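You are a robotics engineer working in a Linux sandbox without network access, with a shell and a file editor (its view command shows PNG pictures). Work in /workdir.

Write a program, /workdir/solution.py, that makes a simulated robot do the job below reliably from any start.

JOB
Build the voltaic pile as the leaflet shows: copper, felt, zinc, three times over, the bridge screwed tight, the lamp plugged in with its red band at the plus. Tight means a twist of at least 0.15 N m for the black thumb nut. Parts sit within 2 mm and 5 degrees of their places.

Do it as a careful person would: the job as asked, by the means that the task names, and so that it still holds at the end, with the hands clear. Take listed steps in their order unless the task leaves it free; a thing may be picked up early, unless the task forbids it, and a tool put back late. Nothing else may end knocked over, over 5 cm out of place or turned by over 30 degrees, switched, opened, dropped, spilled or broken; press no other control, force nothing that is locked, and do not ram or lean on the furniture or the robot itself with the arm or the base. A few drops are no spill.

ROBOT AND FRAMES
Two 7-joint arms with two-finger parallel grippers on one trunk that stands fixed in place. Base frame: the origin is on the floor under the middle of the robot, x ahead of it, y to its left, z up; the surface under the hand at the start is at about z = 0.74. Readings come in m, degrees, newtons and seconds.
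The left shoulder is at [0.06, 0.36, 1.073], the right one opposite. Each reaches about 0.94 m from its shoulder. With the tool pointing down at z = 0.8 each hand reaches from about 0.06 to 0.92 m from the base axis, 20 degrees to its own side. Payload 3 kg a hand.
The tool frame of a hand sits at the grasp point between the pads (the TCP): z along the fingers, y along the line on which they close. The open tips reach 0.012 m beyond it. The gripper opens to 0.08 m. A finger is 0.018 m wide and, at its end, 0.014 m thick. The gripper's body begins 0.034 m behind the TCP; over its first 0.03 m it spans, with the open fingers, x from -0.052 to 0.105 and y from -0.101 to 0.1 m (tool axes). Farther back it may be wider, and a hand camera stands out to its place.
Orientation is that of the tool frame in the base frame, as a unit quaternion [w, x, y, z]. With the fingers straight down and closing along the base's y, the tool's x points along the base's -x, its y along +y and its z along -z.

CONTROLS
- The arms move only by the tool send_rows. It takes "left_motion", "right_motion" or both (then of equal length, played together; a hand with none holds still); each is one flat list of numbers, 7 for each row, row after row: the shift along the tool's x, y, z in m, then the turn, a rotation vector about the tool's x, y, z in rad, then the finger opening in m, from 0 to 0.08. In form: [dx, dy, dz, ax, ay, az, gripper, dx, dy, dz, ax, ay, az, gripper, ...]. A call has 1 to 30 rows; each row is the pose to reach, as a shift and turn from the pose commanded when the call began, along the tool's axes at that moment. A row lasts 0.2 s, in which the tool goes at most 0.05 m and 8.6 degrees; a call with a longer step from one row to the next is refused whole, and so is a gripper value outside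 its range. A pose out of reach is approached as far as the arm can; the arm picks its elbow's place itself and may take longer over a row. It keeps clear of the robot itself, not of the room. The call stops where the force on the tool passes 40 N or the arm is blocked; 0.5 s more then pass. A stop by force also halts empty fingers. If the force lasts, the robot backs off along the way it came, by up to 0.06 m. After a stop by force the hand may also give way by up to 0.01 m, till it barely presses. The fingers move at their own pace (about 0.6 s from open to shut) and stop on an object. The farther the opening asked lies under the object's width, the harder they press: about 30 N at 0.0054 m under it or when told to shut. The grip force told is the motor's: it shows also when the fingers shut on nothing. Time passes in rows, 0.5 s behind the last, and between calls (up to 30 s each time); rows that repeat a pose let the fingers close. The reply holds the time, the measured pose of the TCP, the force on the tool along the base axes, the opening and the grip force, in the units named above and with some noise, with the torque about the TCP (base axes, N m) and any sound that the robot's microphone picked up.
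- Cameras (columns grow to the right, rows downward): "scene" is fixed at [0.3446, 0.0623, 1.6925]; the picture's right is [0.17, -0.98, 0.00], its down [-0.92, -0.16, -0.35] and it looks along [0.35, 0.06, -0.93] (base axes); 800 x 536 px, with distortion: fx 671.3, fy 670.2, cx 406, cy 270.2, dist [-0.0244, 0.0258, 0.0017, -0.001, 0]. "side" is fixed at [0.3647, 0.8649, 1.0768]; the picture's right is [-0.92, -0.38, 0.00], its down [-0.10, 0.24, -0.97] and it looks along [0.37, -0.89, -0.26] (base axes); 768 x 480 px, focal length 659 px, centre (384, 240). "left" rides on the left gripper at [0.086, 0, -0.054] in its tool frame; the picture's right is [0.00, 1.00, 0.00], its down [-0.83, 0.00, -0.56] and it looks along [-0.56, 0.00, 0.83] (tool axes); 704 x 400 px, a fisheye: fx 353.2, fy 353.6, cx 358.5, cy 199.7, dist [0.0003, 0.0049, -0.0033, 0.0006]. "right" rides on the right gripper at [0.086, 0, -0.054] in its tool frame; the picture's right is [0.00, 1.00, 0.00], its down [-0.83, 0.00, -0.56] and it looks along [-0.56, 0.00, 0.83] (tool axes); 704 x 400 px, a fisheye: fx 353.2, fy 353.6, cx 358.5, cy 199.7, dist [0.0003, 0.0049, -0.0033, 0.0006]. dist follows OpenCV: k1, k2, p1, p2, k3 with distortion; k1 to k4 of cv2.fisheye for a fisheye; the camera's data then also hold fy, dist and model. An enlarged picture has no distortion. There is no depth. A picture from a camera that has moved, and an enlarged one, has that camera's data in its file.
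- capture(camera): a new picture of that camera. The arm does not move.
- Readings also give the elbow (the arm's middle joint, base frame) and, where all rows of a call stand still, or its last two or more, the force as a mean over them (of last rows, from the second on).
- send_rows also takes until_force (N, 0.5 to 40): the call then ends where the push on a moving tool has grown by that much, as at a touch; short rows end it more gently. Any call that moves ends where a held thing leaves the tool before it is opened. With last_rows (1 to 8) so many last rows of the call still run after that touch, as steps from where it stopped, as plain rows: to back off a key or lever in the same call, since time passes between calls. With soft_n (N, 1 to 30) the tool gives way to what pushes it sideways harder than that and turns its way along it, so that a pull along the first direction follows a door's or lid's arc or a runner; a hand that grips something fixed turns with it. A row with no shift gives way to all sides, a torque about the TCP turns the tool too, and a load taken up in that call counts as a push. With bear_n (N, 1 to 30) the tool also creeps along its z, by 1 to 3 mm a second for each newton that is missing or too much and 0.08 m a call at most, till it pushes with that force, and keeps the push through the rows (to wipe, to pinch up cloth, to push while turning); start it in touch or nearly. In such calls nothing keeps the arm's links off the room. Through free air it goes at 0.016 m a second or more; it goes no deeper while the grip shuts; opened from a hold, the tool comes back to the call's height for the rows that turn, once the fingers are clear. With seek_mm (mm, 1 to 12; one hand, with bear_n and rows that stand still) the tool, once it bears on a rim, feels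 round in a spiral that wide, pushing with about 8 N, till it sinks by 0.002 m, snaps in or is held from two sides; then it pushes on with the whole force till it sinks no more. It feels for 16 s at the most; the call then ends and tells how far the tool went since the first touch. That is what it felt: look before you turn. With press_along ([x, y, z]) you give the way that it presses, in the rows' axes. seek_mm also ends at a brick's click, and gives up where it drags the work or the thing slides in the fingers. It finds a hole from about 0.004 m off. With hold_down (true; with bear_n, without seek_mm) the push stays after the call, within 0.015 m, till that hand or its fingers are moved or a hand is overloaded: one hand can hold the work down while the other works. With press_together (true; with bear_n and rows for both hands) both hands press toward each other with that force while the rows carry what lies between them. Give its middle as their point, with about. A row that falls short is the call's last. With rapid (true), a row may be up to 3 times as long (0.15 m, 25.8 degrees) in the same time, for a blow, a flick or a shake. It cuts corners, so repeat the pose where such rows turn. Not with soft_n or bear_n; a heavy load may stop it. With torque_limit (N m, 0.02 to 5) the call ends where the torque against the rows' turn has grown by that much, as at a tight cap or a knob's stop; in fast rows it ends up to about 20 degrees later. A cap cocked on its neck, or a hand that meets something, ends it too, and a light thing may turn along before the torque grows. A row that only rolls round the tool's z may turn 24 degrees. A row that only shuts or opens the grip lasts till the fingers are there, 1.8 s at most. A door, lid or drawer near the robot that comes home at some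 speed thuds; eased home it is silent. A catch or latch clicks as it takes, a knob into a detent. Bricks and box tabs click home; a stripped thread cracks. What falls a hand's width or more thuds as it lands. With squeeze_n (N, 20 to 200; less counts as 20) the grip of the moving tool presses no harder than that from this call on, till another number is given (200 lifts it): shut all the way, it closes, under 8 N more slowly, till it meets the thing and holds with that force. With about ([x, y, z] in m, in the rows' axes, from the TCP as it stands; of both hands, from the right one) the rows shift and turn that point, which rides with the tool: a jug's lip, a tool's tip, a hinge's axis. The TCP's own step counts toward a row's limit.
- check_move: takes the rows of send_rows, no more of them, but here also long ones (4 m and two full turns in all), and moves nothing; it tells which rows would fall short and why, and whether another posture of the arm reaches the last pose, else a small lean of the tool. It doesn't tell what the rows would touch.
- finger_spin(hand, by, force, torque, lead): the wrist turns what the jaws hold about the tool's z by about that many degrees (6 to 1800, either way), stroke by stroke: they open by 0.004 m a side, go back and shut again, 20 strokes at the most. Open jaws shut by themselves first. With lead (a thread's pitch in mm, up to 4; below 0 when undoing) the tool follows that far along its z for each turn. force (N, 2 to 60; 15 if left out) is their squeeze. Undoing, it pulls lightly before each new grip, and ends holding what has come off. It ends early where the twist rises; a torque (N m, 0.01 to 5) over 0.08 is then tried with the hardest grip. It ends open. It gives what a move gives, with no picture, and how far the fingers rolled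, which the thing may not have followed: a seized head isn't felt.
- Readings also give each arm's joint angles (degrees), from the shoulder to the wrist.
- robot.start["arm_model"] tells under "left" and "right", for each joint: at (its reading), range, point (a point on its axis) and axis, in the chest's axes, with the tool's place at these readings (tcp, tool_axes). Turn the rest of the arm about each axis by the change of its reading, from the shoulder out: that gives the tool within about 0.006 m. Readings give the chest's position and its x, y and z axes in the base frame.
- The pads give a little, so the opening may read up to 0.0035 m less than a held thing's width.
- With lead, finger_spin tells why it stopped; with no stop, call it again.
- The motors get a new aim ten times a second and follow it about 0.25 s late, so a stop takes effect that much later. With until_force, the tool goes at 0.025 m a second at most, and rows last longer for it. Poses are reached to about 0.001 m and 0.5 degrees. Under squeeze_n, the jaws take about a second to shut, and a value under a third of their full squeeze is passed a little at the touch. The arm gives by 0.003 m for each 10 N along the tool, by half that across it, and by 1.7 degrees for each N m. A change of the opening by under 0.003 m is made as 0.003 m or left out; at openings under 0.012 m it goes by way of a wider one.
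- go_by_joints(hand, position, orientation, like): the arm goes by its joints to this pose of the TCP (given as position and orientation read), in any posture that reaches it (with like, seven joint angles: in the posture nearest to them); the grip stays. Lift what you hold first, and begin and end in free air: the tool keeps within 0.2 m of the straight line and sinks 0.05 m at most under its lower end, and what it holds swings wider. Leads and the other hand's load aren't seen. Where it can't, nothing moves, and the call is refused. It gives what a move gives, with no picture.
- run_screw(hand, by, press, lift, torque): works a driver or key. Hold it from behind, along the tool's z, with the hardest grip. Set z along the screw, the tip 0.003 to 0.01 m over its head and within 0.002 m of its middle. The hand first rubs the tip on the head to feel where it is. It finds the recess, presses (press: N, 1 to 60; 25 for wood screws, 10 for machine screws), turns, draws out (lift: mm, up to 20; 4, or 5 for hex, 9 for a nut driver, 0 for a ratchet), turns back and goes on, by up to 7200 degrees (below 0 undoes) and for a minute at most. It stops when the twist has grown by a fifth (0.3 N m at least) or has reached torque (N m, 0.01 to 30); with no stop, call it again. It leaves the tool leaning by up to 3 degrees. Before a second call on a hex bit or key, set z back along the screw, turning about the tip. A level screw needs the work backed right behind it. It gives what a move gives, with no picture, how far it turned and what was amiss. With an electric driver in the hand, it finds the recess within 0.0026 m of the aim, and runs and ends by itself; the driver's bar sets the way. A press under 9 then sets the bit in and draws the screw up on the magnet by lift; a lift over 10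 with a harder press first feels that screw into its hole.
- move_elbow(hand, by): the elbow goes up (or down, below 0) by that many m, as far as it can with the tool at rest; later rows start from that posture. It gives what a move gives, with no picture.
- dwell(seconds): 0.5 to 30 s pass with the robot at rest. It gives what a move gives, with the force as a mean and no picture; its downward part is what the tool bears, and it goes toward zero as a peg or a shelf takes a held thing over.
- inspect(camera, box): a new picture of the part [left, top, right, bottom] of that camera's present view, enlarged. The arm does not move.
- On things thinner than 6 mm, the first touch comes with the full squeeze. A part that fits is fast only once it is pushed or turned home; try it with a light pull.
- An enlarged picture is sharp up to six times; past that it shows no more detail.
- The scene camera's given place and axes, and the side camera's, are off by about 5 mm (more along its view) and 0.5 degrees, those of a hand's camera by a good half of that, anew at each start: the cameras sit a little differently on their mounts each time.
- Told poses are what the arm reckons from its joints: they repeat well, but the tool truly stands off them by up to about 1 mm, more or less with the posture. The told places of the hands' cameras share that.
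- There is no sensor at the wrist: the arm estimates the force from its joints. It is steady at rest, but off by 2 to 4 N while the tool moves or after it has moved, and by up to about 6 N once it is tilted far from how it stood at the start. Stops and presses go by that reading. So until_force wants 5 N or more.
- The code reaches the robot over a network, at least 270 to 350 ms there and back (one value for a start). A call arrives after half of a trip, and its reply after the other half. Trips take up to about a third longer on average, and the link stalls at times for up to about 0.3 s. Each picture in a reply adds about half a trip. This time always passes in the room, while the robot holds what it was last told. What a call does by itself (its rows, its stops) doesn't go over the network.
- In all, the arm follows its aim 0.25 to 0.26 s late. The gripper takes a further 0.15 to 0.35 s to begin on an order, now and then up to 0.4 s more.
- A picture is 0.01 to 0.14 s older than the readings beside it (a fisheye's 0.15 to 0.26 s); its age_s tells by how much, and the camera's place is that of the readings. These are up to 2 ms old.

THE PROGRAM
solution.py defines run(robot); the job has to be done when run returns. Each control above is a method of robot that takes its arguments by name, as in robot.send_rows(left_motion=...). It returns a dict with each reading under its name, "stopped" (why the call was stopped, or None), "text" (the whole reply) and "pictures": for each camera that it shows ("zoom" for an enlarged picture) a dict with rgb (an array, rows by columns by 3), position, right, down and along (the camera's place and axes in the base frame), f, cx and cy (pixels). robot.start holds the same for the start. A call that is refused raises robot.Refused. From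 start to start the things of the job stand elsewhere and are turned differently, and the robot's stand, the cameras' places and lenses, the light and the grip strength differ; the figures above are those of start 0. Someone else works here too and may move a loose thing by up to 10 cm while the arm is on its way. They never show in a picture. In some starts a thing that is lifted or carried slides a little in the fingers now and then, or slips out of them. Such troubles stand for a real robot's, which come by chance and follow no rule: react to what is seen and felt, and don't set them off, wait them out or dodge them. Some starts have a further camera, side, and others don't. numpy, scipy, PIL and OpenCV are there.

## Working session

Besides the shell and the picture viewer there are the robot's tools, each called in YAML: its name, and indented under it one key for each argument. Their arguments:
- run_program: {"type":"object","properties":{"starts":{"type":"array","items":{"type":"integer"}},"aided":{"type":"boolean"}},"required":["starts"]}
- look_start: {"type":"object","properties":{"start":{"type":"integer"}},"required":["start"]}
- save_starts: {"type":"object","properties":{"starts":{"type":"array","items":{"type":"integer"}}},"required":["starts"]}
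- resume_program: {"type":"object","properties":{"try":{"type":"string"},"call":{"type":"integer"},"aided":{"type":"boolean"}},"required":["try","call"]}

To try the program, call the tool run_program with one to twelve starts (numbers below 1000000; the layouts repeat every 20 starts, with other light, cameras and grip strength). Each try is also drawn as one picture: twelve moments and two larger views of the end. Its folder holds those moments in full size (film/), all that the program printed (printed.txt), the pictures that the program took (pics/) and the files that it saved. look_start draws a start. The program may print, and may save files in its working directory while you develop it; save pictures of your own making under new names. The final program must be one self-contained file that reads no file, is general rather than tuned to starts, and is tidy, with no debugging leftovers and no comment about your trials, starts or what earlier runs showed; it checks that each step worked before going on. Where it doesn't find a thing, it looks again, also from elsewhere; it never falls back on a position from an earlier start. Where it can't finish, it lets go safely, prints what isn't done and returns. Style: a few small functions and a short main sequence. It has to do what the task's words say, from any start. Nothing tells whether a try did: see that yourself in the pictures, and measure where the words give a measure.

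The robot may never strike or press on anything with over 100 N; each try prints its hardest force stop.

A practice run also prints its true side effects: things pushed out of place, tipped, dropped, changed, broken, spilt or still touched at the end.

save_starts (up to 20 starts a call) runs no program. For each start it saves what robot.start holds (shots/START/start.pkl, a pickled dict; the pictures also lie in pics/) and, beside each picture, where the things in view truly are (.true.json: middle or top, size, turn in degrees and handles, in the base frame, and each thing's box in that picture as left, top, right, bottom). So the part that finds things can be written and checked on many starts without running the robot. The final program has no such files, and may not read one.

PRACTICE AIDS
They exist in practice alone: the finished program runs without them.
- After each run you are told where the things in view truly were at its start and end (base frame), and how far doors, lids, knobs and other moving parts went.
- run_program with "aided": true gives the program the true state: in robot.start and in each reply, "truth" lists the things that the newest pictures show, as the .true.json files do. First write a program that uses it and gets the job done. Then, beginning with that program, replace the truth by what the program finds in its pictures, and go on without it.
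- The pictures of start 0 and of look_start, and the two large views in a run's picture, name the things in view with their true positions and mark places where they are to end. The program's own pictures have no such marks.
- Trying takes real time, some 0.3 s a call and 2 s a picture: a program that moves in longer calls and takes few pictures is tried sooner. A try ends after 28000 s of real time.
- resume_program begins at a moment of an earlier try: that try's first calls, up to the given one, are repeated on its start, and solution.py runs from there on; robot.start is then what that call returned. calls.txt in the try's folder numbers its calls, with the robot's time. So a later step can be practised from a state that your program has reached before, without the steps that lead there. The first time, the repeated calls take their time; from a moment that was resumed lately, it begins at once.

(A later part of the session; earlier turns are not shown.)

```bash
cd /workdir/dev; cat e14.py; cat ev5.py | head -60
```

```text
from ev5 import *
from tools import sheet
ims=[]
for d,c,ns in (('../runs/049_start135',(.604,.222,.7605),range(56,107)),('../runs/049_start138',(.604,.211,.7605),range(60,112))):
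    L,ps,view=load(d)
    for n in ns:
        if n not in ps: continue
        v=view(n); pts=P.carry(P.pose(c),P.drum(13)); px=v.project(pts)
        if not v.inside(px).all(): continue
        l,r,y=P.tones(v.image); r=r-v.wood[0]; y=y-v.wood[1]
        wooden=(abs(r-.05)<.12)&(abs(y-.08)<.17); l=l-np.median(l[wooden])
        i,j=px[:,1].astype(int),px[:,0].astype(int)
        print(d[-3:],n,'rgb',v.image[i,j].mean(0).round(),'l r y',np.array([l[i,j].mean(),r[i,j].mean(),y[i,j].mean()]),'cls',v.colours[P.COPPER,i,j].mean().round(2),'wood',np.array(v.wood))
        if v.colours[P.COPPER,i,j].mean()<.6: ims+=[v.image.astype(np.uint8),np.repeat((v.colours[P.COPPER]*255).astype(np.uint8)[...,None],3,2)]
sheet(ims,4,w=400)
# offline detection on the pictures of whole runs (survey and pick views)
import sys,time,collections,os,re
from tools import *
import prog as P
from prog import np
np.set_printoptions(suppress=True,precision=2,linewidth=200)
KN={'copper':'copper disc','felt':'felt disc','zinc':'zinc disc','bridge':'brass bridge','nut':'black thumb nut','plug':'lamp plug'}
class Fake:
    def __init__(s,ps,wood,sign): s.ps=iter(ps); s.fix=np.eye(4); s.base=np.eye(4); s.sign=sign; s.wood=wood; s.reply=None
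    def watch(s,*a): pass
    def note(s,*a): pass
    def look(s,*a): return P.View(next(s.ps),s.base,s.fix,s.wood)
def load(d):
    L=open(d+'/log.txt').read()
    fs=sorted([f for f in glob.glob(d+'/pics/*.png') if not f.split('/')[-1].startswith('000')],key=lambda f:int(f.split('/')[-1].split('_')[0]))
    cs=[int(l.split()[0]) for l in open(d+'/calls.txt') if l.split()[-1] in('capture','inspect')]
    if len(fs)!=len(cs): print('COUNT',d,len(fs),len(cs))
    ps=dict(zip(cs,fs))
    def get(n):
        p=json.load(open(ps[n][:-4]+'.json')); p['rgb']=cv2.imread(ps[n])[...,::-1]; return p
    f=d+'/cal2.pkl'
    if os.path.exists(f): c=pickle.load(open(f,'rb'))
    else:
        c={}
        for (n,xyz,yaw),side in zip(re.findall(r'\[(\d+) \d+s\]\s+fit find_stand stand \[(.*?)\] y(\S+)',L),('left','right')):
            wood=P.View(get(min(k for k in ps if side in ps[k].split('/')[-1]))).wood
            a=Fake([get(k) for k in sorted(ps) if k>int(n)][:5] if 0 else [get(k) for k in [k for k in sorted(ps) if k>int(n)][:5]],wood,1)
            P.calibrate(a,P.pose(np.array(xyz.split(),float)/1e3)@P.turn('z',float(yaw))); c[side]=(a.base,a.fix,wood)
        pickle.dump(c,open(f,'wb'))
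    mv=[(int(n),'left' if s=='L' else 'right') for n,s in re.findall(r'\[(\d+) \d+s\] ([LR]) ',L)]
    def view(n): return P.View(get(n),*c[[s for k,s in mv if k<n][-1]])
    return L,ps,view
if __name__=='__main__':
  kinds=sys.argv[2:] or KN; good=collections.defaultdict(list);bad=collections.defaultdict(list);tm=collections.Counter()
  for d in sorted(sum([glob.glob(f'../runs/{r}*') for r in sys.argv[1].split(',')],[])):
    i=int(d.split('start')[1]); TT=truth(i); L,ps,view=load(d); done=set()
    for n,who,k,xyz in re.findall(r'\[(\d+) \d+s\]\s+fit (scan|pick_up) (\w+) \[(.*?)\]',L):
        n=int(n); c0=np.array(xyz.split(),float)/1e3
        if k not in kinds or n>400: continue
        tr=[t for t in TT if t['name']==KN[k]]; t=min(tr,key=lambda t:np.hypot(*(t['centre']-c0)[:2])); near=np.hypot(*(t['centre']-c0)[:2])<.04
        if who=='pick_up' and not near: continue
        v=view(n); t0=time.time(); D=P.detect(v,P.MODELS[k],c0,40,[P.pose(c0)] if k in('copper','felt','zinc','nut') else []); tm[k]+=time.time()-t0
        if not D:
            if near: print('MISS',i,n,who,k)
            continue
        T,q=D[0]; e=(P.MODELS[k].centre(T)-t['centre'])*1e3
        if near and np.linalg.norm(e[:2])<5 and abs(e[2])<2.5: good[k,who].append(q)
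        elif near: print('OFF',i,n,who,k,'q%.2f'%q,e,'tilt%.0f'%P.angle(abs(T[2,:3]).max()*P.X+np.sqrt(1-min(1,abs(T[2,:3]).max()**2))*P.Y,P.X))
        else: bad[k,who].append(round(q,2))
  for k in sorted(good): print(k,len(good[k]),np.percentile(good[k],[0,5,20,50,100]),'t',round(tm[k[0]],1),'bad',np.array(sorted(bad[k])[::-1][:5]))
```

```bash
cd /workdir/dev; cat p1_geometry.py p2_models.py
```

```text
"""Builds the voltaic pile: nine discs, the bridge, two thumb nuts and the lamp plug.

Everything is found with the hand cameras, by fitting small models of the parts to the pictures.
Poses are 4 x 4 matrices in metres; the models are written in millimetres.
"""
from collections import Counter
from contextlib import suppress
from dataclasses import dataclass, field, replace
from itertools import product

import cv2
import numpy as np
from scipy.ndimage import maximum_filter
from scipy.optimize import least_squares
from scipy.spatial.transform import Rotation

MM = 0.001
TABLE = 0.74
TWIST = 0.25       # N m for the nuts, well over the 0.15 asked for
X, Y, Z = np.eye(3)
inv = np.linalg.inv


class Mishap(Exception):
    """A step didn't go as planned."""


# ---------------------------------------------------------------- poses

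def pose(position=(0, 0, 0), rotation=np.eye(3)):
    T = np.eye(4)
    T[:3, :3], T[:3, 3] = rotation, position
    return T


def shift(x=0, y=0, z=0):
    """A shift in millimetres."""
    return pose(np.array([x, y, z]) * MM)


def turn(axis, degrees):
    return pose(rotation=Rotation.from_euler(axis, degrees, degrees=True).as_matrix())


def nudge(T, steps, axes=np.eye(3)):
    """T shifted (mm) and turned (degrees) about its own origin; steps holds six numbers or rows of six."""
    steps = np.asarray(steps, float)
    out = np.tile(T, steps.shape[:-1] + (1, 1))
    out[..., :3, 3] += steps[..., :3] @ axes.T * MM
    out[..., :3, :3] = Rotation.from_rotvec(steps[..., 3:] @ axes.T, degrees=True).as_matrix() @ T[:3, :3]
    return out


def difference(A, B):
    """The nudge that takes pose A to pose B."""
    return np.r_[(B[:3, 3] - A[:3, 3]) / MM, Rotation.from_matrix(B[:3, :3] @ A[:3, :3].T).as_rotvec(degrees=True)]


def carry(T, points):
    """Points moved by a pose, or by each of a stack of poses."""
    return points @ np.swapaxes(T[..., :3, :3], -1, -2) + T[..., None, :3, 3]


def unit(v):
    return v / (np.linalg.norm(v, axis=-1, keepdims=True) + 1e-12)


def angle(a, b):
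    return np.degrees(np.arccos(np.clip(np.sum(a * b, -1), -1, 1)))


def gap(A, B):
    """How far two poses differ, in mm and in degrees."""
    return np.linalg.norm(difference(A, B).reshape(2, 3), axis=1)


def apart(A, B):
    """The level distance between two poses, in mm."""
    return np.hypot(*(A[:2, 3] - B[:2, 3])) / MM


def heading(T):
    """The turn about the vertical, told by the pose's y axis."""
    return np.degrees(np.arctan2(-T[..., 0, 1], T[..., 1, 1]))


def levelled(T, within=180):
    """T with its steepest axis set upright, if that takes less than so many degrees."""
    axis = T[:3, np.argmax(abs(T[2, :3]))]
    axis = axis * np.sign(axis[2])
    return nudge(T, [0, 0, 0, *unit(np.cross(axis, Z)) * angle(axis, Z)]) if angle(axis, Z) < within else T


# ---------------------------------------------------------------- models of the things
# An edge row: point, tangent, a normal that must face the camera, one that must face away,
# the colour by which the inside differs (zero: any), and an outward offset for rounded edges.
# A paint row: point, normal, area and colour class.

ANY, LIGHTER, REDDER = np.zeros(3), np.ones(3) / 1.7, np.array([0.8, -0.4, -0.4])
GREY, DARK, BLACK, PALE, BLUE, COPPER, BRASS, RED = range(8)
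FACES = (X, -X, Y, -Y, Z, -Z)

POST_X, STUD_X, SOCKET_X = -62, 12, 78   # along the stand, whose origin is the middle of its top
PLATE_TOP, POST_TOP = 4.5, 59
ON_POST = 9.5                            # so far down the post a disc is safe to let go
STAND_TOP, BOARD_TOP, PEG_TOP, HOLDER_TOP = 20, 8, 16.5, 25.5   # over the table
PIN, PITCH, THREAD = 14, 1.25, 8.5       # the plug's pins' length; the nuts' pitch and way down


def line(a, b, colour=ANY, radius=0, front=ANY, back=ANY, step=1.5):
    a, b = np.array(a, float), np.array(b, float)
    n = max(2, int(np.linalg.norm(b - a) / step))
    points = a + (b - a) * (np.arange(n)[:, None] + 0.5) / n
    return np.hstack([points * MM, np.tile([*unit(b - a), *front, *back, *colour, radius * MM], (n, 1))])


def rod(a, b, radius, colour=ANY, step=1.5, front=ANY, back=ANY):
    return np.vstack([line(*ends, colour, radius, front, back, step) for ends in ((a, b), (b, a))])


def ring(centre, radius, colour=ANY, n=32, side=None, round_by=0, face=ANY):
    """A level circle; side may limit it to its "near" or "far" half. If it bounds a face, the whole circle
    shows while that face is well in view, or the near half while it isn't."""
    a = np.arange(n) * 2 * np.pi / n
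    out = np.column_stack([np.cos(a), np.sin(a), 0 * a])
    slant = 0.4 * out * face.any()
    front, back = {"near": (out, face - slant), "far": (0 * out, out), None: (slant + face, slant - face)}[side]
    tangent = np.cross(face if face.any() else Z, out)
    return np.hstack([(centre + radius * out) * MM, tangent, front, back, np.tile([*colour, round_by * MM], (n, 1))])


def rectangle(x, y, z, colour=ANY, step=2, far_side=False):
    corners = np.array([(-x, -y, z), (x, -y, z), (x, y, z), (-x, y, z), (-x, -y, z)])
    return np.vstack([line(a, b, colour, back=np.cross(unit(b - a), Z) * far_side, step=step)
                      for a, b in zip(corners, corners[1:])])


def outline(middle, half, corner):
    """The edges of a box with rounded corners, each one visible where it is part of the outline."""
    edges = []
    for front, back in product(FACES, FACES):
        if np.cross(front, back).any():
            centre = middle + (front + back) * np.subtract(half, corner)
            reach = np.cross(front, back) * np.subtract(half, 1.5)
            edges.append(line(centre - reach, centre + reach, ANY, corner, front, back))
    return np.vstack(edges)


def wire(corners, colour):
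    points = np.array([(x, y, 0.6) for x, y in corners])
    return np.vstack([rod(a + 3 * unit(b - a), b - 3 * unit(b - a), 0.7, colour, 2.5)
                      for a, b in zip(points, points[1:])])


def patch(centre, u, v, colour, step=4.0, weight=1):
    """A painted rectangle with the half sides u and v; it faces along u x v."""
    nu, nv = (max(1, round(2 * np.linalg.norm(side) / step)) for side in (u, v))
    normal = np.cross(u, v)
    return np.array([[*(centre + ((2 * i + 1) / nu - 1) * u + ((2 * j + 1) / nv - 1) * v) * MM, *unit(normal),
                      weight * 4 * np.linalg.norm(normal) / (nu * nv), colour]
                     for i in range(nu) for j in range(nv)])


def round_patch(centre, inner, outer, colour, weight=1, up=1):
    rows = patch(np.array(centre, float), outer * X, up * outer * Y, colour, outer / 5, weight)
    radius = np.linalg.norm(rows[:, :3] / MM - centre, axis=1)
    return rows[(radius > inner) & (radius < outer)]


def block(x, y, z=0):
    return np.array(list(product((-x, x), (-y, y), (0, z)))) * MM


def drum(radius, z=0):
    return np.array([(radius * np.cos(a), radius * np.sin(a), h) for a in np.arange(0, 6.2, 0.3) for h in (0, z)]) * MM


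def area(radius):
    return np.vstack([drum(r) for r in range(0, radius + 1, 10)])


@dataclass
class Model:
    edges: np.ndarray
    paint: np.ndarray
    half: tuple                 # half the size of its body, mm
    spots: dict                 # the colour classes to look for, each with half the width of its spot
    levels: tuple               # heights over the table at which it may rest, the likeliest first
    symmetry: int = 360         # it is the same after a turn by so many degrees
    rests: tuple = (np.eye(4),)
    middle: np.ndarray = field(default_factory=lambda: np.zeros(3))

    def centre(self, T):
        return T[:3, :3] @ self.middle * MM + T[:3, 3]

    def body(self):
        x, y, z = self.half
        return (drum(x, 2 * z) if self.symmetry == 1 else block(x, y, 2 * z)) + (self.middle - z * Z) * MM

    def level(self, T):
        """How high its body's lowest point is over the table, in mm."""
        return (carry(T, self.body())[:, 2].min() - TABLE) / MM

    def turnings(self, rest, step):
        """The turns about the vertical in which it looks different when it rests that way."""
        return range(0, self.symmetry if abs(rest[2, 2]) > 0.5 else 360, step)

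    def turned_like(self, T, other):
        """Of the poses that look the same as T, the one that is nearest to the other."""
        return T @ turn("z", self.symmetry * round(heading(inv(T) @ other) / self.symmetry))

    def squashed(self, width):
        """A soft thing as it looks between jaws that are so far apart."""
        edges = self.edges.copy()
        edges[:, 1] *= width / (2 * self.half[1])
        return replace(self, edges=edges)


def disc_model(colour, thickness, bulge):
    """A washer whose rim is rounded by bulge."""
    rim, foot = (thickness - 0.5) * Z, ring(0.5 * Z, 21.5, n=64, side="near", round_by=0.45)
    foot[:, 8] = -0.35     # from steeply above it merges with the rim
    edges = np.vstack([ring(rim, 21.5, n=64, side="far", round_by=bulge), foot, ring(thickness * Z, 4.53),
                       ring(thickness * Z, 21.5, n=16, side="near"), ring(rim, 22, n=16, side="near")])
    return Model(edges, round_patch(thickness * Z, 5, 22, colour), (22, 22, thickness / 2), {colour: 21},
                 (PEG_TOP, 0, BOARD_TOP, STAND_TOP), 1, middle=thickness / 2 * Z)


def nut_model():
    """A knurled head on a narrow collar."""
    collar = ring(0 * Z, 7.3, n=24, side="near", face=-Z)
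    collar[:, 8] = -1     # from above the head hides it
    edges = [collar, ring(0 * Z, 7.3, face=-Z), rod(5 * Z, 13.4 * Z, 12.9, step=0.8)]
    paint = [patch(12 * out + 9 * Z, 4.7 * np.cross(Z, out), 4.5 * Z, DARK)
             for out in (turn("z", a)[:3, 0] for a in range(0, 360, 45))]
    for up, head, bore in ((1, 14 * Z, 14 * Z), (-1, 4.4 * Z, 0 * Z)):
        edges += [ring(head, 12, n=48, face=up * Z), ring(head, 12.7, n=24, side="near", face=up * Z),
                  ring(bore, 4.35, -LIGHTER, 40, face=up * Z)]
        paint += [round_patch(head, 4.5, 12, GREY, up=up), round_patch(bore, 0, 3.8, BLACK, up=up)]
    rests = (np.eye(4), shift(z=14) @ turn("y", 180), shift(-9, 0, 12.5) @ turn("y", 90))
    return Model(np.vstack(edges), np.vstack(paint), (12.5, 12.5, 7), {GREY: 13, BLACK: 4},
                 (BOARD_TOP, 0, STAND_TOP), 1, rests, 7 * Z)


def bridge_model():
    """A flat strip with a hole near each end."""
    edges = np.vstack([outline(2 * Z, (50.85, 10.9, 2), 0.5), rectangle(50.6, 10.8, 3.8, step=4),
                       ring((-36.9, 0, 4), 4.7), ring((36.9, 0, 4), 4.7)])
    paint = patch(4 * Z, 51 * X, 11 * Y, BRASS)
    paint = paint[np.hypot(abs(paint[:, 0]) - 37 * MM, paint[:, 1]) > 5 * MM]
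    return Model(edges, paint, (51, 11, 2), {BRASS: 25}, (PEG_TOP, 0, BOARD_TOP, STAND_TOP), 180, middle=2 * Z)


def plug_model():
    """The origin lies between the roots of the pins, z points to the lamp and y to the red band."""
    def banded(rows):
        return (rows[:, 1] > 10.9 * MM) & (rows[:, 2] > 8.3 * MM)

    half, middle = np.array([10.45, 18, 11]), 11 * Z
    body, band = outline(middle, half, 1.15), outline(middle, half, 0.4)
    edges = [body[~banded(body)], band[banded(band)], rod(24.5 * Z, 29 * Z, 4, REDDER, 1),
             line((-9, 10.9, 22), (9, 10.9, 22), REDDER, front=Z), line((9, 18, 8.3), (-9, 18, 8.3), REDDER, front=Y)]
    for s in (1, -1):
        edges += [rod((0, y, -6), (0, y, -12), 2, ANY, 0.7, s * X - 1.3 * Z, -s * X) for y in (-9.5, 9.5)]
        edges += [line(*[(10.45 * s, 10.9, 21), (10.45 * s, 10.9, 9.5)][::s], REDDER, front=s * X, step=1),
                  line(*[(10.45 * s, 11.5, 8.3), (10.45 * s, 17, 8.3)][::s], REDDER, front=s * X, step=1)]
    paint = np.vstack([patch(middle + face * half, np.roll(face, 1) * half, np.cross(face, np.roll(face, 1)) * half,
                             PALE, 4.5) for face in FACES])
    paint[banded(paint), 6:] = paint[banded(paint), 6:] * [2, 0] + [0, RED]
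    lamp = [patch(28 * Z + 3 * out, 3 * np.cross(Z, out), 4 * Z, RED, weight=2) for out in FACES[:4]]
    lying = [shift(-11 * s, 0, 10.45) @ turn("y", 90 * s) for s in (1, -1)]
    lying += [shift(0, 11 * s, 18) @ turn("x", 90 * s) for s in (1, -1)]
    return Model(np.vstack(edges), np.vstack([paint, *lamp]), tuple(half), {RED: 6},
                 (0, BOARD_TOP, STAND_TOP, HOLDER_TOP), 360, (shift(z=HOLDER_TOP), *lying), middle)


def stand_model():
    """Its two wires, far rim, post, sockets, plus sign and lettering."""
    edges = [wire([(-61.1, 18.3), (-55.6, 45), (50, 45), (70.2, 15.7)], REDDER),
             wire([(21.9, -9), (40.1, -30), (60, -28), (70.4, -15.6)], LIGHTER),
             rectangle(109.65, 59.7, -2.5, -LIGHTER, 6, far_side=True),
             rod((POST_X, 0, 25), (POST_X, 0, 52), 4, step=2)]
    edges += [ring((SOCKET_X, y, 0), 3.17, LIGHTER, 16) for y in (-9.5, 9.5)]
    edges += [rod((77.65, 34.5, 0) + 3 * arm, (77.65, 34.5, 0) + 8 * arm, 2, REDDER) for arm in (X, Y, -X, -Y)]
    edges += [rod((x, -45.5, 0), (x, -51.5, 0), 0.85, LIGHTER) for x in (-36.4, -28.5, -16.7, -2.6, 4.8, 7.8, 14.4)]
    edges += [rod((a, y, 0), (b, y, 0), 0.7, LIGHTER) for a, b, y in (
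        (-35, -31.5, -51.5), (-31.5, -25.5, -45), (9, 12.5, -51.5), (15.5, 19.5, -51.5), (15.5, 19.5, -45))]
    top = patch(0 * Z, 110 * X, 60 * Y, DARK, 10)
    paint = [top[np.hypot(top[:, 0] - POST_X * MM, top[:, 1]) > 18 * MM],
             patch(np.array([78, 34.5, 0]), 2 * X, 8 * Y, RED, weight=10),
             patch(np.array([78, 34.5, 0]), 8 * X, 2 * Y, RED, weight=10),
             round_patch((POST_X, 0, PLATE_TOP), 5, 17, BRASS, 2)]
    return Model(np.vstack(edges), np.vstack(paint), (110, 60, 10), {DARK: 70}, (0,), rests=(shift(z=STAND_TOP),),
                 middle=-10 * Z)


def holder_model():
    """The wooden block that takes the plug's pins; the origin is the middle of its top."""
    edges = np.vstack([rectangle(14.9, 21.9, 0)] + [ring((0, y, 0), 3.27, -LIGHTER) for y in (-9.5, 9.5)])
    return Model(edges, None, (15, 22, 9), None, (BOARD_TOP,), 180, middle=-9 * Z)


MODELS = {"copper": disc_model(COPPER, 4, 0.28), "felt": disc_model(BLUE, 6, 0.45), "zinc": disc_model(PALE, 4, 0.28),
          "bridge": bridge_model(), "nut": nut_model(), "plug": plug_model(),
          "stand": stand_model(), "holder": holder_model()}


def solids(kind):
    """A part as sets of points that span its convex pieces."""
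    return [MODELS[kind].body()] + [block(2, 11.5, -PIN), drum(4, 33)] * (kind == "plug")
```

```bash
cd /workdir/dev; cat p3_vision.py p4_arm.py
```

```text
# ---------------------------------------------------------------- seeing

FLAT = np.array([3, 3, 0.1, 0.05, 0.05, 5])     # how far a guess may be off, in mm and degrees, for a thing lying flat
LEANING = np.array([4, 4, 4, 14, 14, 6])        # and for one that leans


def tones(rgb):
    """Lightness, redness and yellowness."""
    q = np.log(np.maximum(rgb, 0) + 6)
    return q.mean(-1), q[..., 0] - q[..., 1], (q[..., 0] + q[..., 1]) / 2 - q[..., 2]


def ramp(value, low, high):
    return np.clip((value - low) / (high - low), 0, 1)


def colour_classes(rgb, wood):
    """How much each pixel looks like each colour class, judged against the table's tint."""
    light, red, yellow = tones(rgb)
    red, yellow = red - wood[0], yellow - wood[1]
    wooden = (abs(red - 0.05) < 0.12) & (abs(yellow - 0.08) < 0.17)
    light = light - np.median(light[wooden] if wooden.any() else light)
    grey = ramp(yellow, -0.1, -0.2) * ramp(yellow, -0.7, -0.55) * ramp(red, 0.05, -0.05)
    glare = ramp(rgb[..., 0], 235, 250) * ramp(light, 0.1, 0.2) * ramp(yellow, -0.12, -0.02)
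    brass, scarlet = ramp(yellow - red, 0.25, 0.45), ramp(red - yellow, 0.1, 0.3) * ramp(red, 0.1, 0.25)
    copper = np.maximum(ramp(red + yellow, 0.38, 0.5), glare) * (1 - brass) * (1 - scarlet)
    return np.stack([grey, grey * ramp(light, -0.15, -0.35), ramp(light, -1.3, -1.9), grey * ramp(light, -0.7, -0.5),
                     ramp(yellow, -0.55, -0.7), copper, np.maximum(brass, 0.6 * glare), scarlet])


class View:
    """A picture of a hand camera. base and fix correct its told pose; wood is the table's tint in it."""

    def __init__(self, picture, base=np.eye(4), fix=np.eye(4), wood=None):
        axes = np.column_stack([picture["right"], picture["down"], picture["along"]])
        self.told = base @ pose(picture["position"], Rotation.from_matrix(axes).as_matrix())
        self.pose = self.told @ fix
        self.focal = np.array([picture["f"], picture.get("fy", picture["f"])])
        self.centre = np.array([picture["cx"], picture["cy"]]) - 0.25
        self.fisheye = [*picture["dist"][::-1], 1] if picture.get("model") == "fisheye" else None
        self.image = cv2.GaussianBlur(picture["rgb"].astype(np.float32), (0, 0), 0.7)
        self.size = np.array(self.image.shape[1::-1])
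        self.wood = wood or tuple(np.median(tone) for tone in tones(self.image[:230, 100:-100])[1:])
        self.colours = colour_classes(self.image, self.wood)

    def project(self, points):
        c = (points - self.pose[:3, 3]) @ self.pose[:3, :3]
        if self.fisheye is None:
            scale = 1 / np.maximum(c[..., 2], MM)
        else:
            r = np.hypot(c[..., 0], c[..., 1]) + 1e-12
            theta = np.arctan2(r, c[..., 2])
            scale = theta * np.polyval(self.fisheye, theta ** 2) / r
        return c[..., :2] * scale[..., None] * self.focal + self.centre

    def inside(self, pixels, margin=3):
        return ((pixels > margin) & (pixels < self.size - 1 - margin)).all(-1)

    def colour_at(self, colour, points):
        """How much the points look like that colour class, from 0 to 1; 0.4 out of view."""
        pixels = self.project(points)
        col, row = np.moveaxis(np.clip(pixels + 0.5, 0, self.size - 1).astype(int), -1, 0)
        return np.where(self.inside(pixels, 0), self.colours[colour, row, col], 0.4)


def paint_match(view, model, poses):
    """For each pose: the area that has the model's colours less the area that hasn't, and the share that has."""
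    points = carry(poses, model.paint[:, :3])
    to_eye = view.pose[:3, 3] - points
    facing = np.sum(model.paint[:, 3:6] @ np.swapaxes(poses[..., :3, :3], -1, -2) * to_eye, -1)
    area = model.paint[:, 6] * np.maximum(facing, 0) / np.linalg.norm(to_eye, axis=-1) ** 3
    right = np.sum(area * view.colour_at(model.paint[:, 7].astype(int), points), -1)
    return 2 * right - area.sum(-1), right / (area.sum(-1) + 1e-9)


def edge_points(view, edges, T):
    """Where the edges lie as the camera sees them, their outward directions, and which are visible."""
    R = T[:3, :3].T
    points = carry(T, edges[:, :3])
    to_eye = unit(view.pose[:3, 3] - points)
    outward = unit(np.cross(edges[:, 3:6] @ R, to_eye))
    visible = (np.sum(edges[:, 6:9] @ R * to_eye, 1) >= 0) & (np.sum(edges[:, 9:12] @ R * to_eye, 1) <= 0)
    return points + outward * edges[:, 15:], outward, visible


def seek_edges(view, edges, T, reach):
    """Looks across each edge, reach mm to both sides. Gives for the edges that it finds: their rows,
    the pixels found, the normals and the pixels per mm; and how many edges were in view."""
    points, outward, visible = edge_points(view, edges, T)
    pixels = view.project(points)
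    visible &= view.inside(pixels)
    tangent = unit(view.project(points + edges[:, 3:6] @ T[:3, :3].T * MM) - pixels)
    normal = tangent[:, ::-1] * [1, -1]
    scale = np.sum(normal * (view.project(points + outward * MM) - pixels), 1)
    normal, scale = normal * np.sign(scale)[:, None], np.abs(scale) + 1e-9
    n = int(np.clip(2 * reach * np.median(scale), 3, 120)) + 3
    across = np.arange(-n, n + 1) / 2
    strip = (pixels[:, None] + across[:, None] * normal[:, None]).astype(np.float32)
    profile = sum(cv2.remap(view.image, strip + np.float32(side * tangent[:, None]), None, cv2.INTER_CUBIC,
                            borderMode=cv2.BORDER_REPLICATE) for side in (-1.5, 0, 1.5)) / 3
    slope, colour, across = (profile[:, :-4] - profile[:, 4:]) / 2, edges[:, 12:15], across[3:-3]
    strength = np.where(colour.any(1)[:, None], np.einsum("nsc,nc->ns", slope, colour), np.linalg.norm(slope, axis=2))
    before, here, after = strength[:, :-2], strength[:, 1:-1], strength[:, 2:]
    peaks = np.where((here >= before) & (here > after) & (here > 3), here * np.exp(-(across / across[-1]) ** 2), 0)
    found = visible & peaks.any(1)
    best = peaks.argmax(1)[found]
    a, b, c = before[found, best], here[found, best], after[found, best]
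    offset = across[best] + (a - c) / (a - 2 * b + c) / 4
    return edges[found], pixels[found] + offset[:, None] * normal[found], normal[found], scale[found], visible.sum()


def fit(view, model, start, spread, reaches=(3, 2, 1, 0.6), axes=np.eye(3)):
    """Fits the model's edges to the picture. spread tells how far start may be off (mm and degrees, along axes).
    Gives the pose and the share of the edges in view that fit."""
    x, prior = np.zeros(6), 1 / np.square(spread)
    for reach in reaches:
        rows, pixels, normal, scale, in_view = seek_edges(view, model.edges, nudge(start, x, axes), reach)
        if len(rows) < 12:
            return start, 0.0

        def misses(step):
            seen = view.project(edge_points(view, rows, nudge(start, step, axes))[0])
            return np.sum((seen - pixels) * normal, 1) / scale

        noise = 0.1 + 0.3 / scale
        miss = misses(x)
        J = np.column_stack([(misses(x + 0.01 * e) - miss) / 0.01 for e in np.eye(6)])
        for _ in range(5):
            weight = 40 / len(rows) / noise ** 2 / (1 + (miss / np.maximum(noise, reach / 4)) ** 2)
            step = -np.linalg.solve(J.T * weight @ J + np.diag(prior), J.T @ (weight * miss) + prior * x)
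            x, miss = x + step, miss + J @ step
    return nudge(start, x, axes), np.sum(abs(miss) < 0.2 + 0.4 / scale) / max(in_view, len(model.edges) / 8)


def best_first(fits):
    return sorted(fits, key=lambda found: -found[1])


def best_fit(view, model, start, spread, axes=np.eye(3), enough=0.7):
    """Like fit, but begins anew from poses round about for as long as the result is poor."""
    random, best = np.random.default_rng(0), (start, 0.0)
    for tries in range(16):
        begin = nudge(start, random.normal(size=6) * spread * min(tries, 1), axes)
        best = best_first([best, fit(view, model, begin, spread, (4, 2.5, 1.5, 1, 0.6), axes)])[0]
        if best[1] > enough:
            break
    return best


def seeds(view, model, colour, around, radius):
    """Spots like the model's of that colour, as points at the height of its top."""
    size = model.spots[colour]
    step = max(2, size / 10)
    span = np.arange(-radius - 3 * size, radius + 3 * size, step) * MM
    grid = np.stack(np.broadcast_arrays(around[0] + span[:, None], around[1] + span,
                                        TABLE + (model.levels[0] + 2 * model.half[2]) * MM), -1)
    plane = view.colour_at(colour, grid).astype(np.float32)
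    spot = cv2.GaussianBlur(plane, (0, 0), 0.5 * size / step) - cv2.GaussianBlur(plane, (0, 0), 1.3 * size / step)
    peaks = (spot == maximum_filter(spot, int(2 * size / step))) & (spot > 0.12)
    peaks &= view.inside(view.project(grid)) & (np.linalg.norm(grid[..., :2] - around[:2], axis=-1) < radius * MM)
    return grid[peaks][np.argsort(-spot[peaks])[:10]]


def paint_fit(view, model, seed, rest):
    """The pose near a seed in which the model, resting in that way, covers its colours best."""
    size, random = max(model.half), np.random.default_rng(0)
    offsets = np.linspace(-1, 1, 7) * (18 if RED in model.spots else size / 4)
    steps = [(dx, dy, 0, 0, 0, yaw) for dx, dy, yaw in product(offsets, offsets, model.turnings(rest, 15))]
    poses = nudge(pose((*seed[:2], TABLE + model.levels[0] * MM)), steps) @ rest
    for scale in 0.75 ** np.arange(9):
        best = poses[paint_match(view, model, poses)[0].argmax()]
        spread = np.array([size / 8, size / 8, 0, 0, 0, 5]) * scale
        poses = nudge(best, np.vstack([np.zeros(6), random.normal(size=(60, 6)) * spread]))
    return best


def rated(view, model, T, share, doubt):
    """A fitted pose with its quality."""
    return T, share * paint_match(view, model, T)[1] - doubt - (not -6 < model.level(T) < HOLDER_TOP + 1)


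def settle(view, model, guess, unlikely=0.0):
    """Fits a thing that is seen about as guessed. Most likely it lies flat at a known height, but it may lean."""
    ray, fits = model.centre(guess) - view.pose[:3, 3], []
    for level in model.levels:
        start = shift(*ray / ray[2] * (level - model.level(guess))) @ guess
        for spread, doubt in ((FLAT, 0), (LEANING, 0.15)):
            T, share = fit(view, model, start, spread, (3, 2, 1.4, 1, 0.6))
            fits.append(rated(view, model, T, share, unlikely + doubt + 0.03 * (level != model.levels[0])))
    return best_first(fits)[0]


def guesses(view, model, around, radius):
    """Poses within radius mm of a point in which the model has about the right colours."""
    poses = [paint_fit(view, model, seed, rest) for colour in model.spots
             for seed, rest in product(seeds(view, model, colour, around, radius), model.rests)]
    return [T for T in poses if paint_match(view, model, T)[1] > 0.45]


def detect(view, model, around, radius):
    """The poses of the things like the model within radius mm of a point, the likeliest first."""
    kept = []
    for T, quality in best_first(settle(view, model, guess) for guess in guesses(view, model, around, radius)):
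        ray = unit(model.centre(T) - view.pose[:3, 3])
        offsets = [np.linalg.norm(np.cross(model.centre(other) - model.centre(T), ray)) for other in kept]
        if quality > 0.25 and min(offsets, default=1) > 1.8 * min(model.half[:2]) * MM:
            kept.append(T)
    return kept


def identify(view, model, hint):
    """The likeliest pose of a thing that was last seen at the hint, and its quality."""
    found = [settle(view, model, levelled(hint, 30)), rated(view, model, *fit(view, model, hint, LEANING), 0.15)]
    found += [settle(view, model, guess, 0.04) for guess in guesses(view, model, model.centre(hint), 35)]
    for T, quality in best_first(found)[:6]:
        if quality > 0.25 and best_first(found)[0][1] < 0.75:
            found.append(rated(view, model, *best_fit(view, model, T, LEANING, enough=0.9), 0.15))
    return best_first(found)[0]


# ---------------------------------------------------------------- one arm and its camera

CLEAR = TABLE + 0.1     # nothing of the kit reaches this height
UPPER_ARM, FOREARM, WRIST_OFFSET, HAND = 0.3266, 0.3928, 0.088, 0.207     # lengths
FOREARM_CRANK = 0.21    # rad between the forearm's axis and the line from the elbow to the wrist


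def hand_pose(position, yaw, lean=0):
    """The tool pointing down. At yaw 0 its camera is on the robot's side; lean lifts the camera's side."""
    return pose(position) @ turn("z", yaw) @ turn("y", 180 + lean)


def parked(sign):
    return hand_pose((0.38, 0.03 + 0.41 * sign, 1.0), -30 * sign)


def hand_shape(jaws):
    """Points on the fingers, palm, camera and wrist, in the tool frame."""
    j = jaws / 2
    sheets = [(-9, 9, j - 3, j + 14.5, 12), (-9, 9, j, j + 16, -7), (-10, 10, j, j + 27, -20),
              (-21, 21, 0, 101, -34), (-31, -31, 0, 101, -50), (31, 31, 0, 101, -50), (-52, -28, 0, 18, -43),
              (38, 66, 0, 5, -76), (74, 74, 0, 13, -61), (84, 84, 0, 13, -54), (94, 94, 0, 13, -47),
              (102, 102, 0, 13, -57), (109, 109, 0, 13, -68)]     # from x, to x, from y, to y, z
    points = [(x, y * side, z) for x0, x1, y0, y1, z in sheets for side in (1, -1)
              for x in np.linspace(x0, x1, int(np.ceil((x1 - x0) / 9)) + 1)
              for y in np.linspace(y0, y1, int(np.ceil((y1 - y0) / 9)) + 1)]
    wrist = [(r * np.cos(a), r * np.sin(a), z) for r, z in ((48, -100), (65, -125), (70, -160), (70, -200), (70, -240))
             for a in np.arange(0, 6.2, 0.26)]
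    return np.array(points + wrist) * MM


class Arm:
    def __init__(self, robot, side):
        self.robot, self.side, self.sign = robot, side, 1 if side == "left" else -1
        self.shoulder = np.add(robot.start["chest position"], [0.06, 0.36 * self.sign, 0])
        self.base, self.fix, self.wood = np.eye(4), np.eye(4), None
        self.jaws = 80                                       # the opening asked for, mm
        self.load, self.held, self.width = None, None, 0     # the kind, pose and width of the part in the hand
        self.note(robot.start)
        self.lens = View(robot.start["pictures"][side])
        self.mount = inv(self.pose) @ self.lens.told

    def note(self, reply):
        w, x, y, z = reply[self.side + "_orientation"]
        self.pose = self.base @ pose(reply[self.side + "_position"], Rotation.from_quat([x, y, z, w]).as_matrix())
        self.opening, self.reply = reply[self.side + "_opening"] / MM, reply

    def do(self, control, **arguments):
        """Calls one of the robot's controls. Gives the reason why it stopped early, if it did."""
        try:
            self.note(control(**arguments))
        except self.robot.Refused as refusal:
            raise Mishap(f"the robot refused a move ({refusal})") from refusal
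        return self.reply["stopped"] or ""

    def bearing(self, point):
        ahead = point - self.shoulder
        return np.degrees(np.arctan2(ahead[..., 1], ahead[..., 0]))

    def twist(self, T):
        """How far the wrist is turned from the middle of its range, and the yaw counted from that middle."""
        middle = self.bearing(T[..., :3, 3]) - 45 * self.sign
        twist = (heading(T) - middle + 180) % 360 - 180
        return twist, middle + twist

    def posture(self, T):
        """With the elbow up: the wrist's distance from the shoulder, and the sine of its bend against the forearm."""
        along = T[..., :3, 2]
        flange = T[..., :3, 3] - HAND * along - self.shoulder
        wrist = flange - WRIST_OFFSET * unit(flange - along * np.sum(flange * along, -1, keepdims=True))
        stretch = np.linalg.norm(wrist, axis=-1)
        fold = np.arccos(np.minimum(1, (stretch ** 2 + FOREARM ** 2 - UPPER_ARM ** 2) / (2 * FOREARM * stretch)))
        slope = (np.arcsin(unit(wrist)[..., 2]) - fold - FOREARM_CRANK)[..., None]
        return stretch, np.sum(along * (unit(wrist * [1, 1, 0]) * np.sin(slope) - Z * np.cos(slope)), -1)

    def strain(self, T):
        """How awkward each pose is for the arm; infinite where it is out of reach or too near the other hand."""
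        stretch, bend = self.posture(T)
        tilt = angle(T[..., :3, 2], -Z)
        twist = abs(self.twist(T)[0]) + 0.6 * tilt
        to_other = np.minimum(*(np.linalg.norm((point - parked(-self.sign)[:3, 3])[..., :2], axis=-1)
                                for point in (T[..., :3, 3], T[..., :3, 3] - HAND * T[..., :3, 2])))
        possible = (twist < 155) & (tilt < 62) & (stretch < 0.712) & (bend > 0.22) & (to_other > 0.19)
        near_limits = ramp(stretch, 0.69, 0.712) ** 2 + ramp(to_other, 0.25, 0.19)
        return np.where(possible, (twist / 120) ** 2 + (tilt / 25) ** 2 + 3 * near_limits, np.inf)

    def send(self, poses, start, **options):
        """Plays the poses as rows; tells whether the call ran to its end."""
        steps = inv(start) @ np.array(poses)
        rows = np.column_stack([steps[:, :3, 3], Rotation.from_matrix(steps[:, :3, :3]).as_rotvec(),
                                np.full(len(steps), self.jaws * MM)])
        stopped = self.do(self.robot.send_rows, **{self.side + "_motion": rows.ravel().tolist()}, **options)
        if "left the tool" in stopped:
            self.do(self.robot.dwell, seconds=1.5)
        if self.load and self.opening < 0.7 * self.width:
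            self.load = None
            self.grip(self.width + 12)
            raise Mishap("the part slipped out of the fingers")
        return not stopped

    def move(self, goal, pace=40, **options):
        """Goes straight to the goal at pace mm a row, turning the way that the wrist allows."""
        start = self.pose
        if gap(start, goal)[1] < 0.35:
            goal = pose(goal[:3, 3], start[:3, :3])
        spin = self.twist(goal)[1] - self.twist(start)[1]
        way, lean = difference(start, goal)[:3], difference(start, turn("z", -spin) @ goal)[3:]
        n = int(np.ceil(max(np.linalg.norm(way) / pace, (abs(spin) + np.linalg.norm(lean)) / 8, 0.1)))
        poses = [nudge(nudge(start, [*way * s, *lean * s]), [0, 0, 0, 0, 0, spin * s]) for s in np.arange(n + 1) / n]
        poses += [poses[-1]] * 4
        batch = 6 if np.linalg.norm(lean) > 32 else 18 if abs(spin) > 90 else 30
        for i in range(0, n, batch):
            if i and not options:
                self.lift_elbow()
            if not self.send(poses[i + 1:i + 1 + batch], poses[i], **options):
                return False
        return True

    def rise(self, height, pace=40, **options):
        return self.move(shift(z=height) @ self.pose, pace, **options)

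    def press(self, force, rows, **options):
        """Pushes straight down with that force."""
        self.send([self.pose] * rows, self.pose, bear_n=force, press_along=(-self.pose[2, :3]).tolist(), **options)

    def height_over(self, T):
        return (self.pose[2, 3] - T[2, 3]) / MM

    def underside(self, T):
        """The height of the lowest point of the hand and its load."""
        lowest = carry(T, hand_shape(self.jaws))[:, 2].min()
        return min(lowest, carry(T @ self.held, np.vstack(solids(self.load)))[:, 2].min()) if self.load else lowest

    def reach(self, goal):
        for pace in (30 if self.load else 45, 20):
            self.move(goal, pace)
            if (gap(self.pose, goal) < 4).all():
                return
        self.retreat()
        raise Mishap(f"the {self.side} hand didn't get where it was sent")

    def retreat(self):
        """Takes an arm that is stuck, or whose wrist has flipped over, back to the posture in which it began."""
        home = np.array([0.5, 0.25 * self.sign, 1.0])
        self.rise(max(0, CLEAR - self.underside(self.pose)) / MM)
        self.move(pose(0.6 * home + 0.4 * self.pose[:3, 3], self.pose[:3, :3]))
        if self.underside(self.pose) > CLEAR + 0.04:
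            self.do(self.robot.go_by_joints, hand=self.side, position=home.tolist(), orientation=[0, 0, 1, 0],
                    like=self.robot.start[self.side + "_joint angles"])

    def lift_elbow(self):
        """Brings an elbow that has swung out sideways back up, away from the room's walls."""
        ahead = unit((self.pose[:3, 3] - 0.2 * self.pose[:3, 2] - self.shoulder) * [1, 1, 0])
        if abs(np.cross(ahead, self.reply[self.side + "_elbow"] - self.shoulder)[2]) > 0.055:
            self.do(self.robot.move_elbow, hand=self.side, by=0.3)

    def travel(self, goal, jaws=None):
        """Goes to the goal by a way that leads over everything on the table; empty jaws open on the way."""
        height = CLEAR + max(T[2, 3] - self.underside(T) for T in (self.pose, goal))
        up, over = (shift(z=max(0, height - T[2, 3]) / MM) @ T for T in (self.pose, goal))
        far = apart(self.pose, goal) > 8 or gap(self.pose, goal)[1] > 8
        if far and gap(up, self.pose)[0] > 3:
            self.reach(up)
        if far:
            self.lift_elbow()
        if jaws and not self.load:
            self.jaws = jaws
        if far and gap(over, goal)[0] > 3:
            self.reach(over)
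        self.reach(goal)

    def grip(self, opening):
        self.jaws = opening
        self.send([self.pose] * 2, self.pose)

    def spin(self, force):
        """Screws the nut between the jaws down by up to two turns. Gives the fingers' turn and whether it got hard."""
        stopped = self.do(self.robot.finger_spin, hand=self.side, by=720, force=force, torque=TWIST, lead=PITCH)
        self.load, self.jaws = None, self.opening
        return self.reply.get("fingers rolled", 0), "twist" in stopped or "too hard" in stopped

    def let_go(self):
        opening, self.load = min(80, self.opening + (16 if self.load == "felt" else 10)), None
        self.grip(opening)

    def park(self):
        if gap(self.pose, parked(self.sign))[0] > 20:
            self.travel(parked(self.sign))

    def watch(self, point, distance=280, yaw=0, lean=20):
        """Brings the camera to face the point from so many mm away, more slantwise where the reach is short."""
        for slant in sorted(range(-28, 44, 4), key=abs):
            T = turn("z", self.bearing(point)) @ turn("y", -slant) @ hand_pose((0, 0, 0), yaw, lean)
            camera = T @ self.mount
            T[:3, 3] = point - unit(camera[:3, 2] - 0.15 * camera[:3, 1]) * distance * MM - camera[:3, 3]
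            T[2, 3] += max(0, CLEAR - self.underside(T))
            if self.strain(T) < 4 + abs(slant) / 4:
                return self.travel(T, 80)
        raise Mishap(f"the {self.side} camera can't be brought there")

    def look(self, point=None, radius=None):
        """The whole picture, or an enlarged one of what lies within radius mm of the point."""
        if point is None:
            picture = self.robot.capture(camera=self.side)["pictures"][self.side]
        else:
            self.lens.pose = self.pose @ self.mount @ self.fix
            distance = np.linalg.norm(point - self.lens.pose[:3, 3]) / MM
            half = np.clip(self.lens.focal[0] * np.arctan2(radius, distance), 30, 199)
            middle = np.clip(self.lens.project(point), half, self.lens.size - half)
            box = [int(edge) for edge in (*middle - half, *middle + half)]
            picture = self.robot.inspect(camera=self.side, box=box)["pictures"]["zoom"]
        return View(picture, self.base, self.fix, self.wood)

    def look_at(self, model, T):
        return self.look(model.centre(T), min(130, 1.3 * max(model.half) + 10))


def calibrate(arm, stand):
    """Finds how the camera truly sits on the hand, from five views of the stand. Gives the stand's pose."""
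    views = []
    for distance, yaw, lean in ((244, 0, 0), (222, -60, 0), (240, 0, 30), (233, 30, -10), (220, 60, 25)):
        arm.watch(stand[:3, 3], distance, yaw - 20 * arm.sign, lean)
        views.append(arm.look(stand[:3, 3], 120))
    for spread in (5, 2, 1, 1):
        seen = []
        for view in views:
            view.pose = view.told @ arm.fix
            reaches = np.array([2, 1.4, 1, 0.6, 0.4, 0.3]) * (spread + 1)
            seen.append(inv(view.pose) @ fit(view, MODELS["stand"], stand, np.full(6, spread), reaches)[0])

        def misses(x):
            fix, place = nudge(np.eye(4), x[:6]), nudge(stand, [*x[6:9], 0, 0, x[9]])
            errors = [difference(place, view.told @ fix @ T) * [1, 1, 1, 2, 2, 2] for view, T in zip(views, seen)]
            return np.concatenate([*errors, x[:3] / 30, x[3:6] / 3])

        x = least_squares(misses, np.zeros(10), loss="soft_l1", f_scale=0.3).x
        arm.fix, stand = nudge(np.eye(4), x[:6]), nudge(stand, [*x[6:9], 0, 0, x[9]])
    if abs(misses(x)).mean() > 0.5:
        arm.fix = np.eye(4)
        raise Mishap("the views of the stand don't agree")
    lift = shift(z=(TABLE - stand[2, 3]) / MM + STAND_TOP)
    arm.base = lift @ arm.base
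    arm.note(arm.reply)
    return lift @ stand
```

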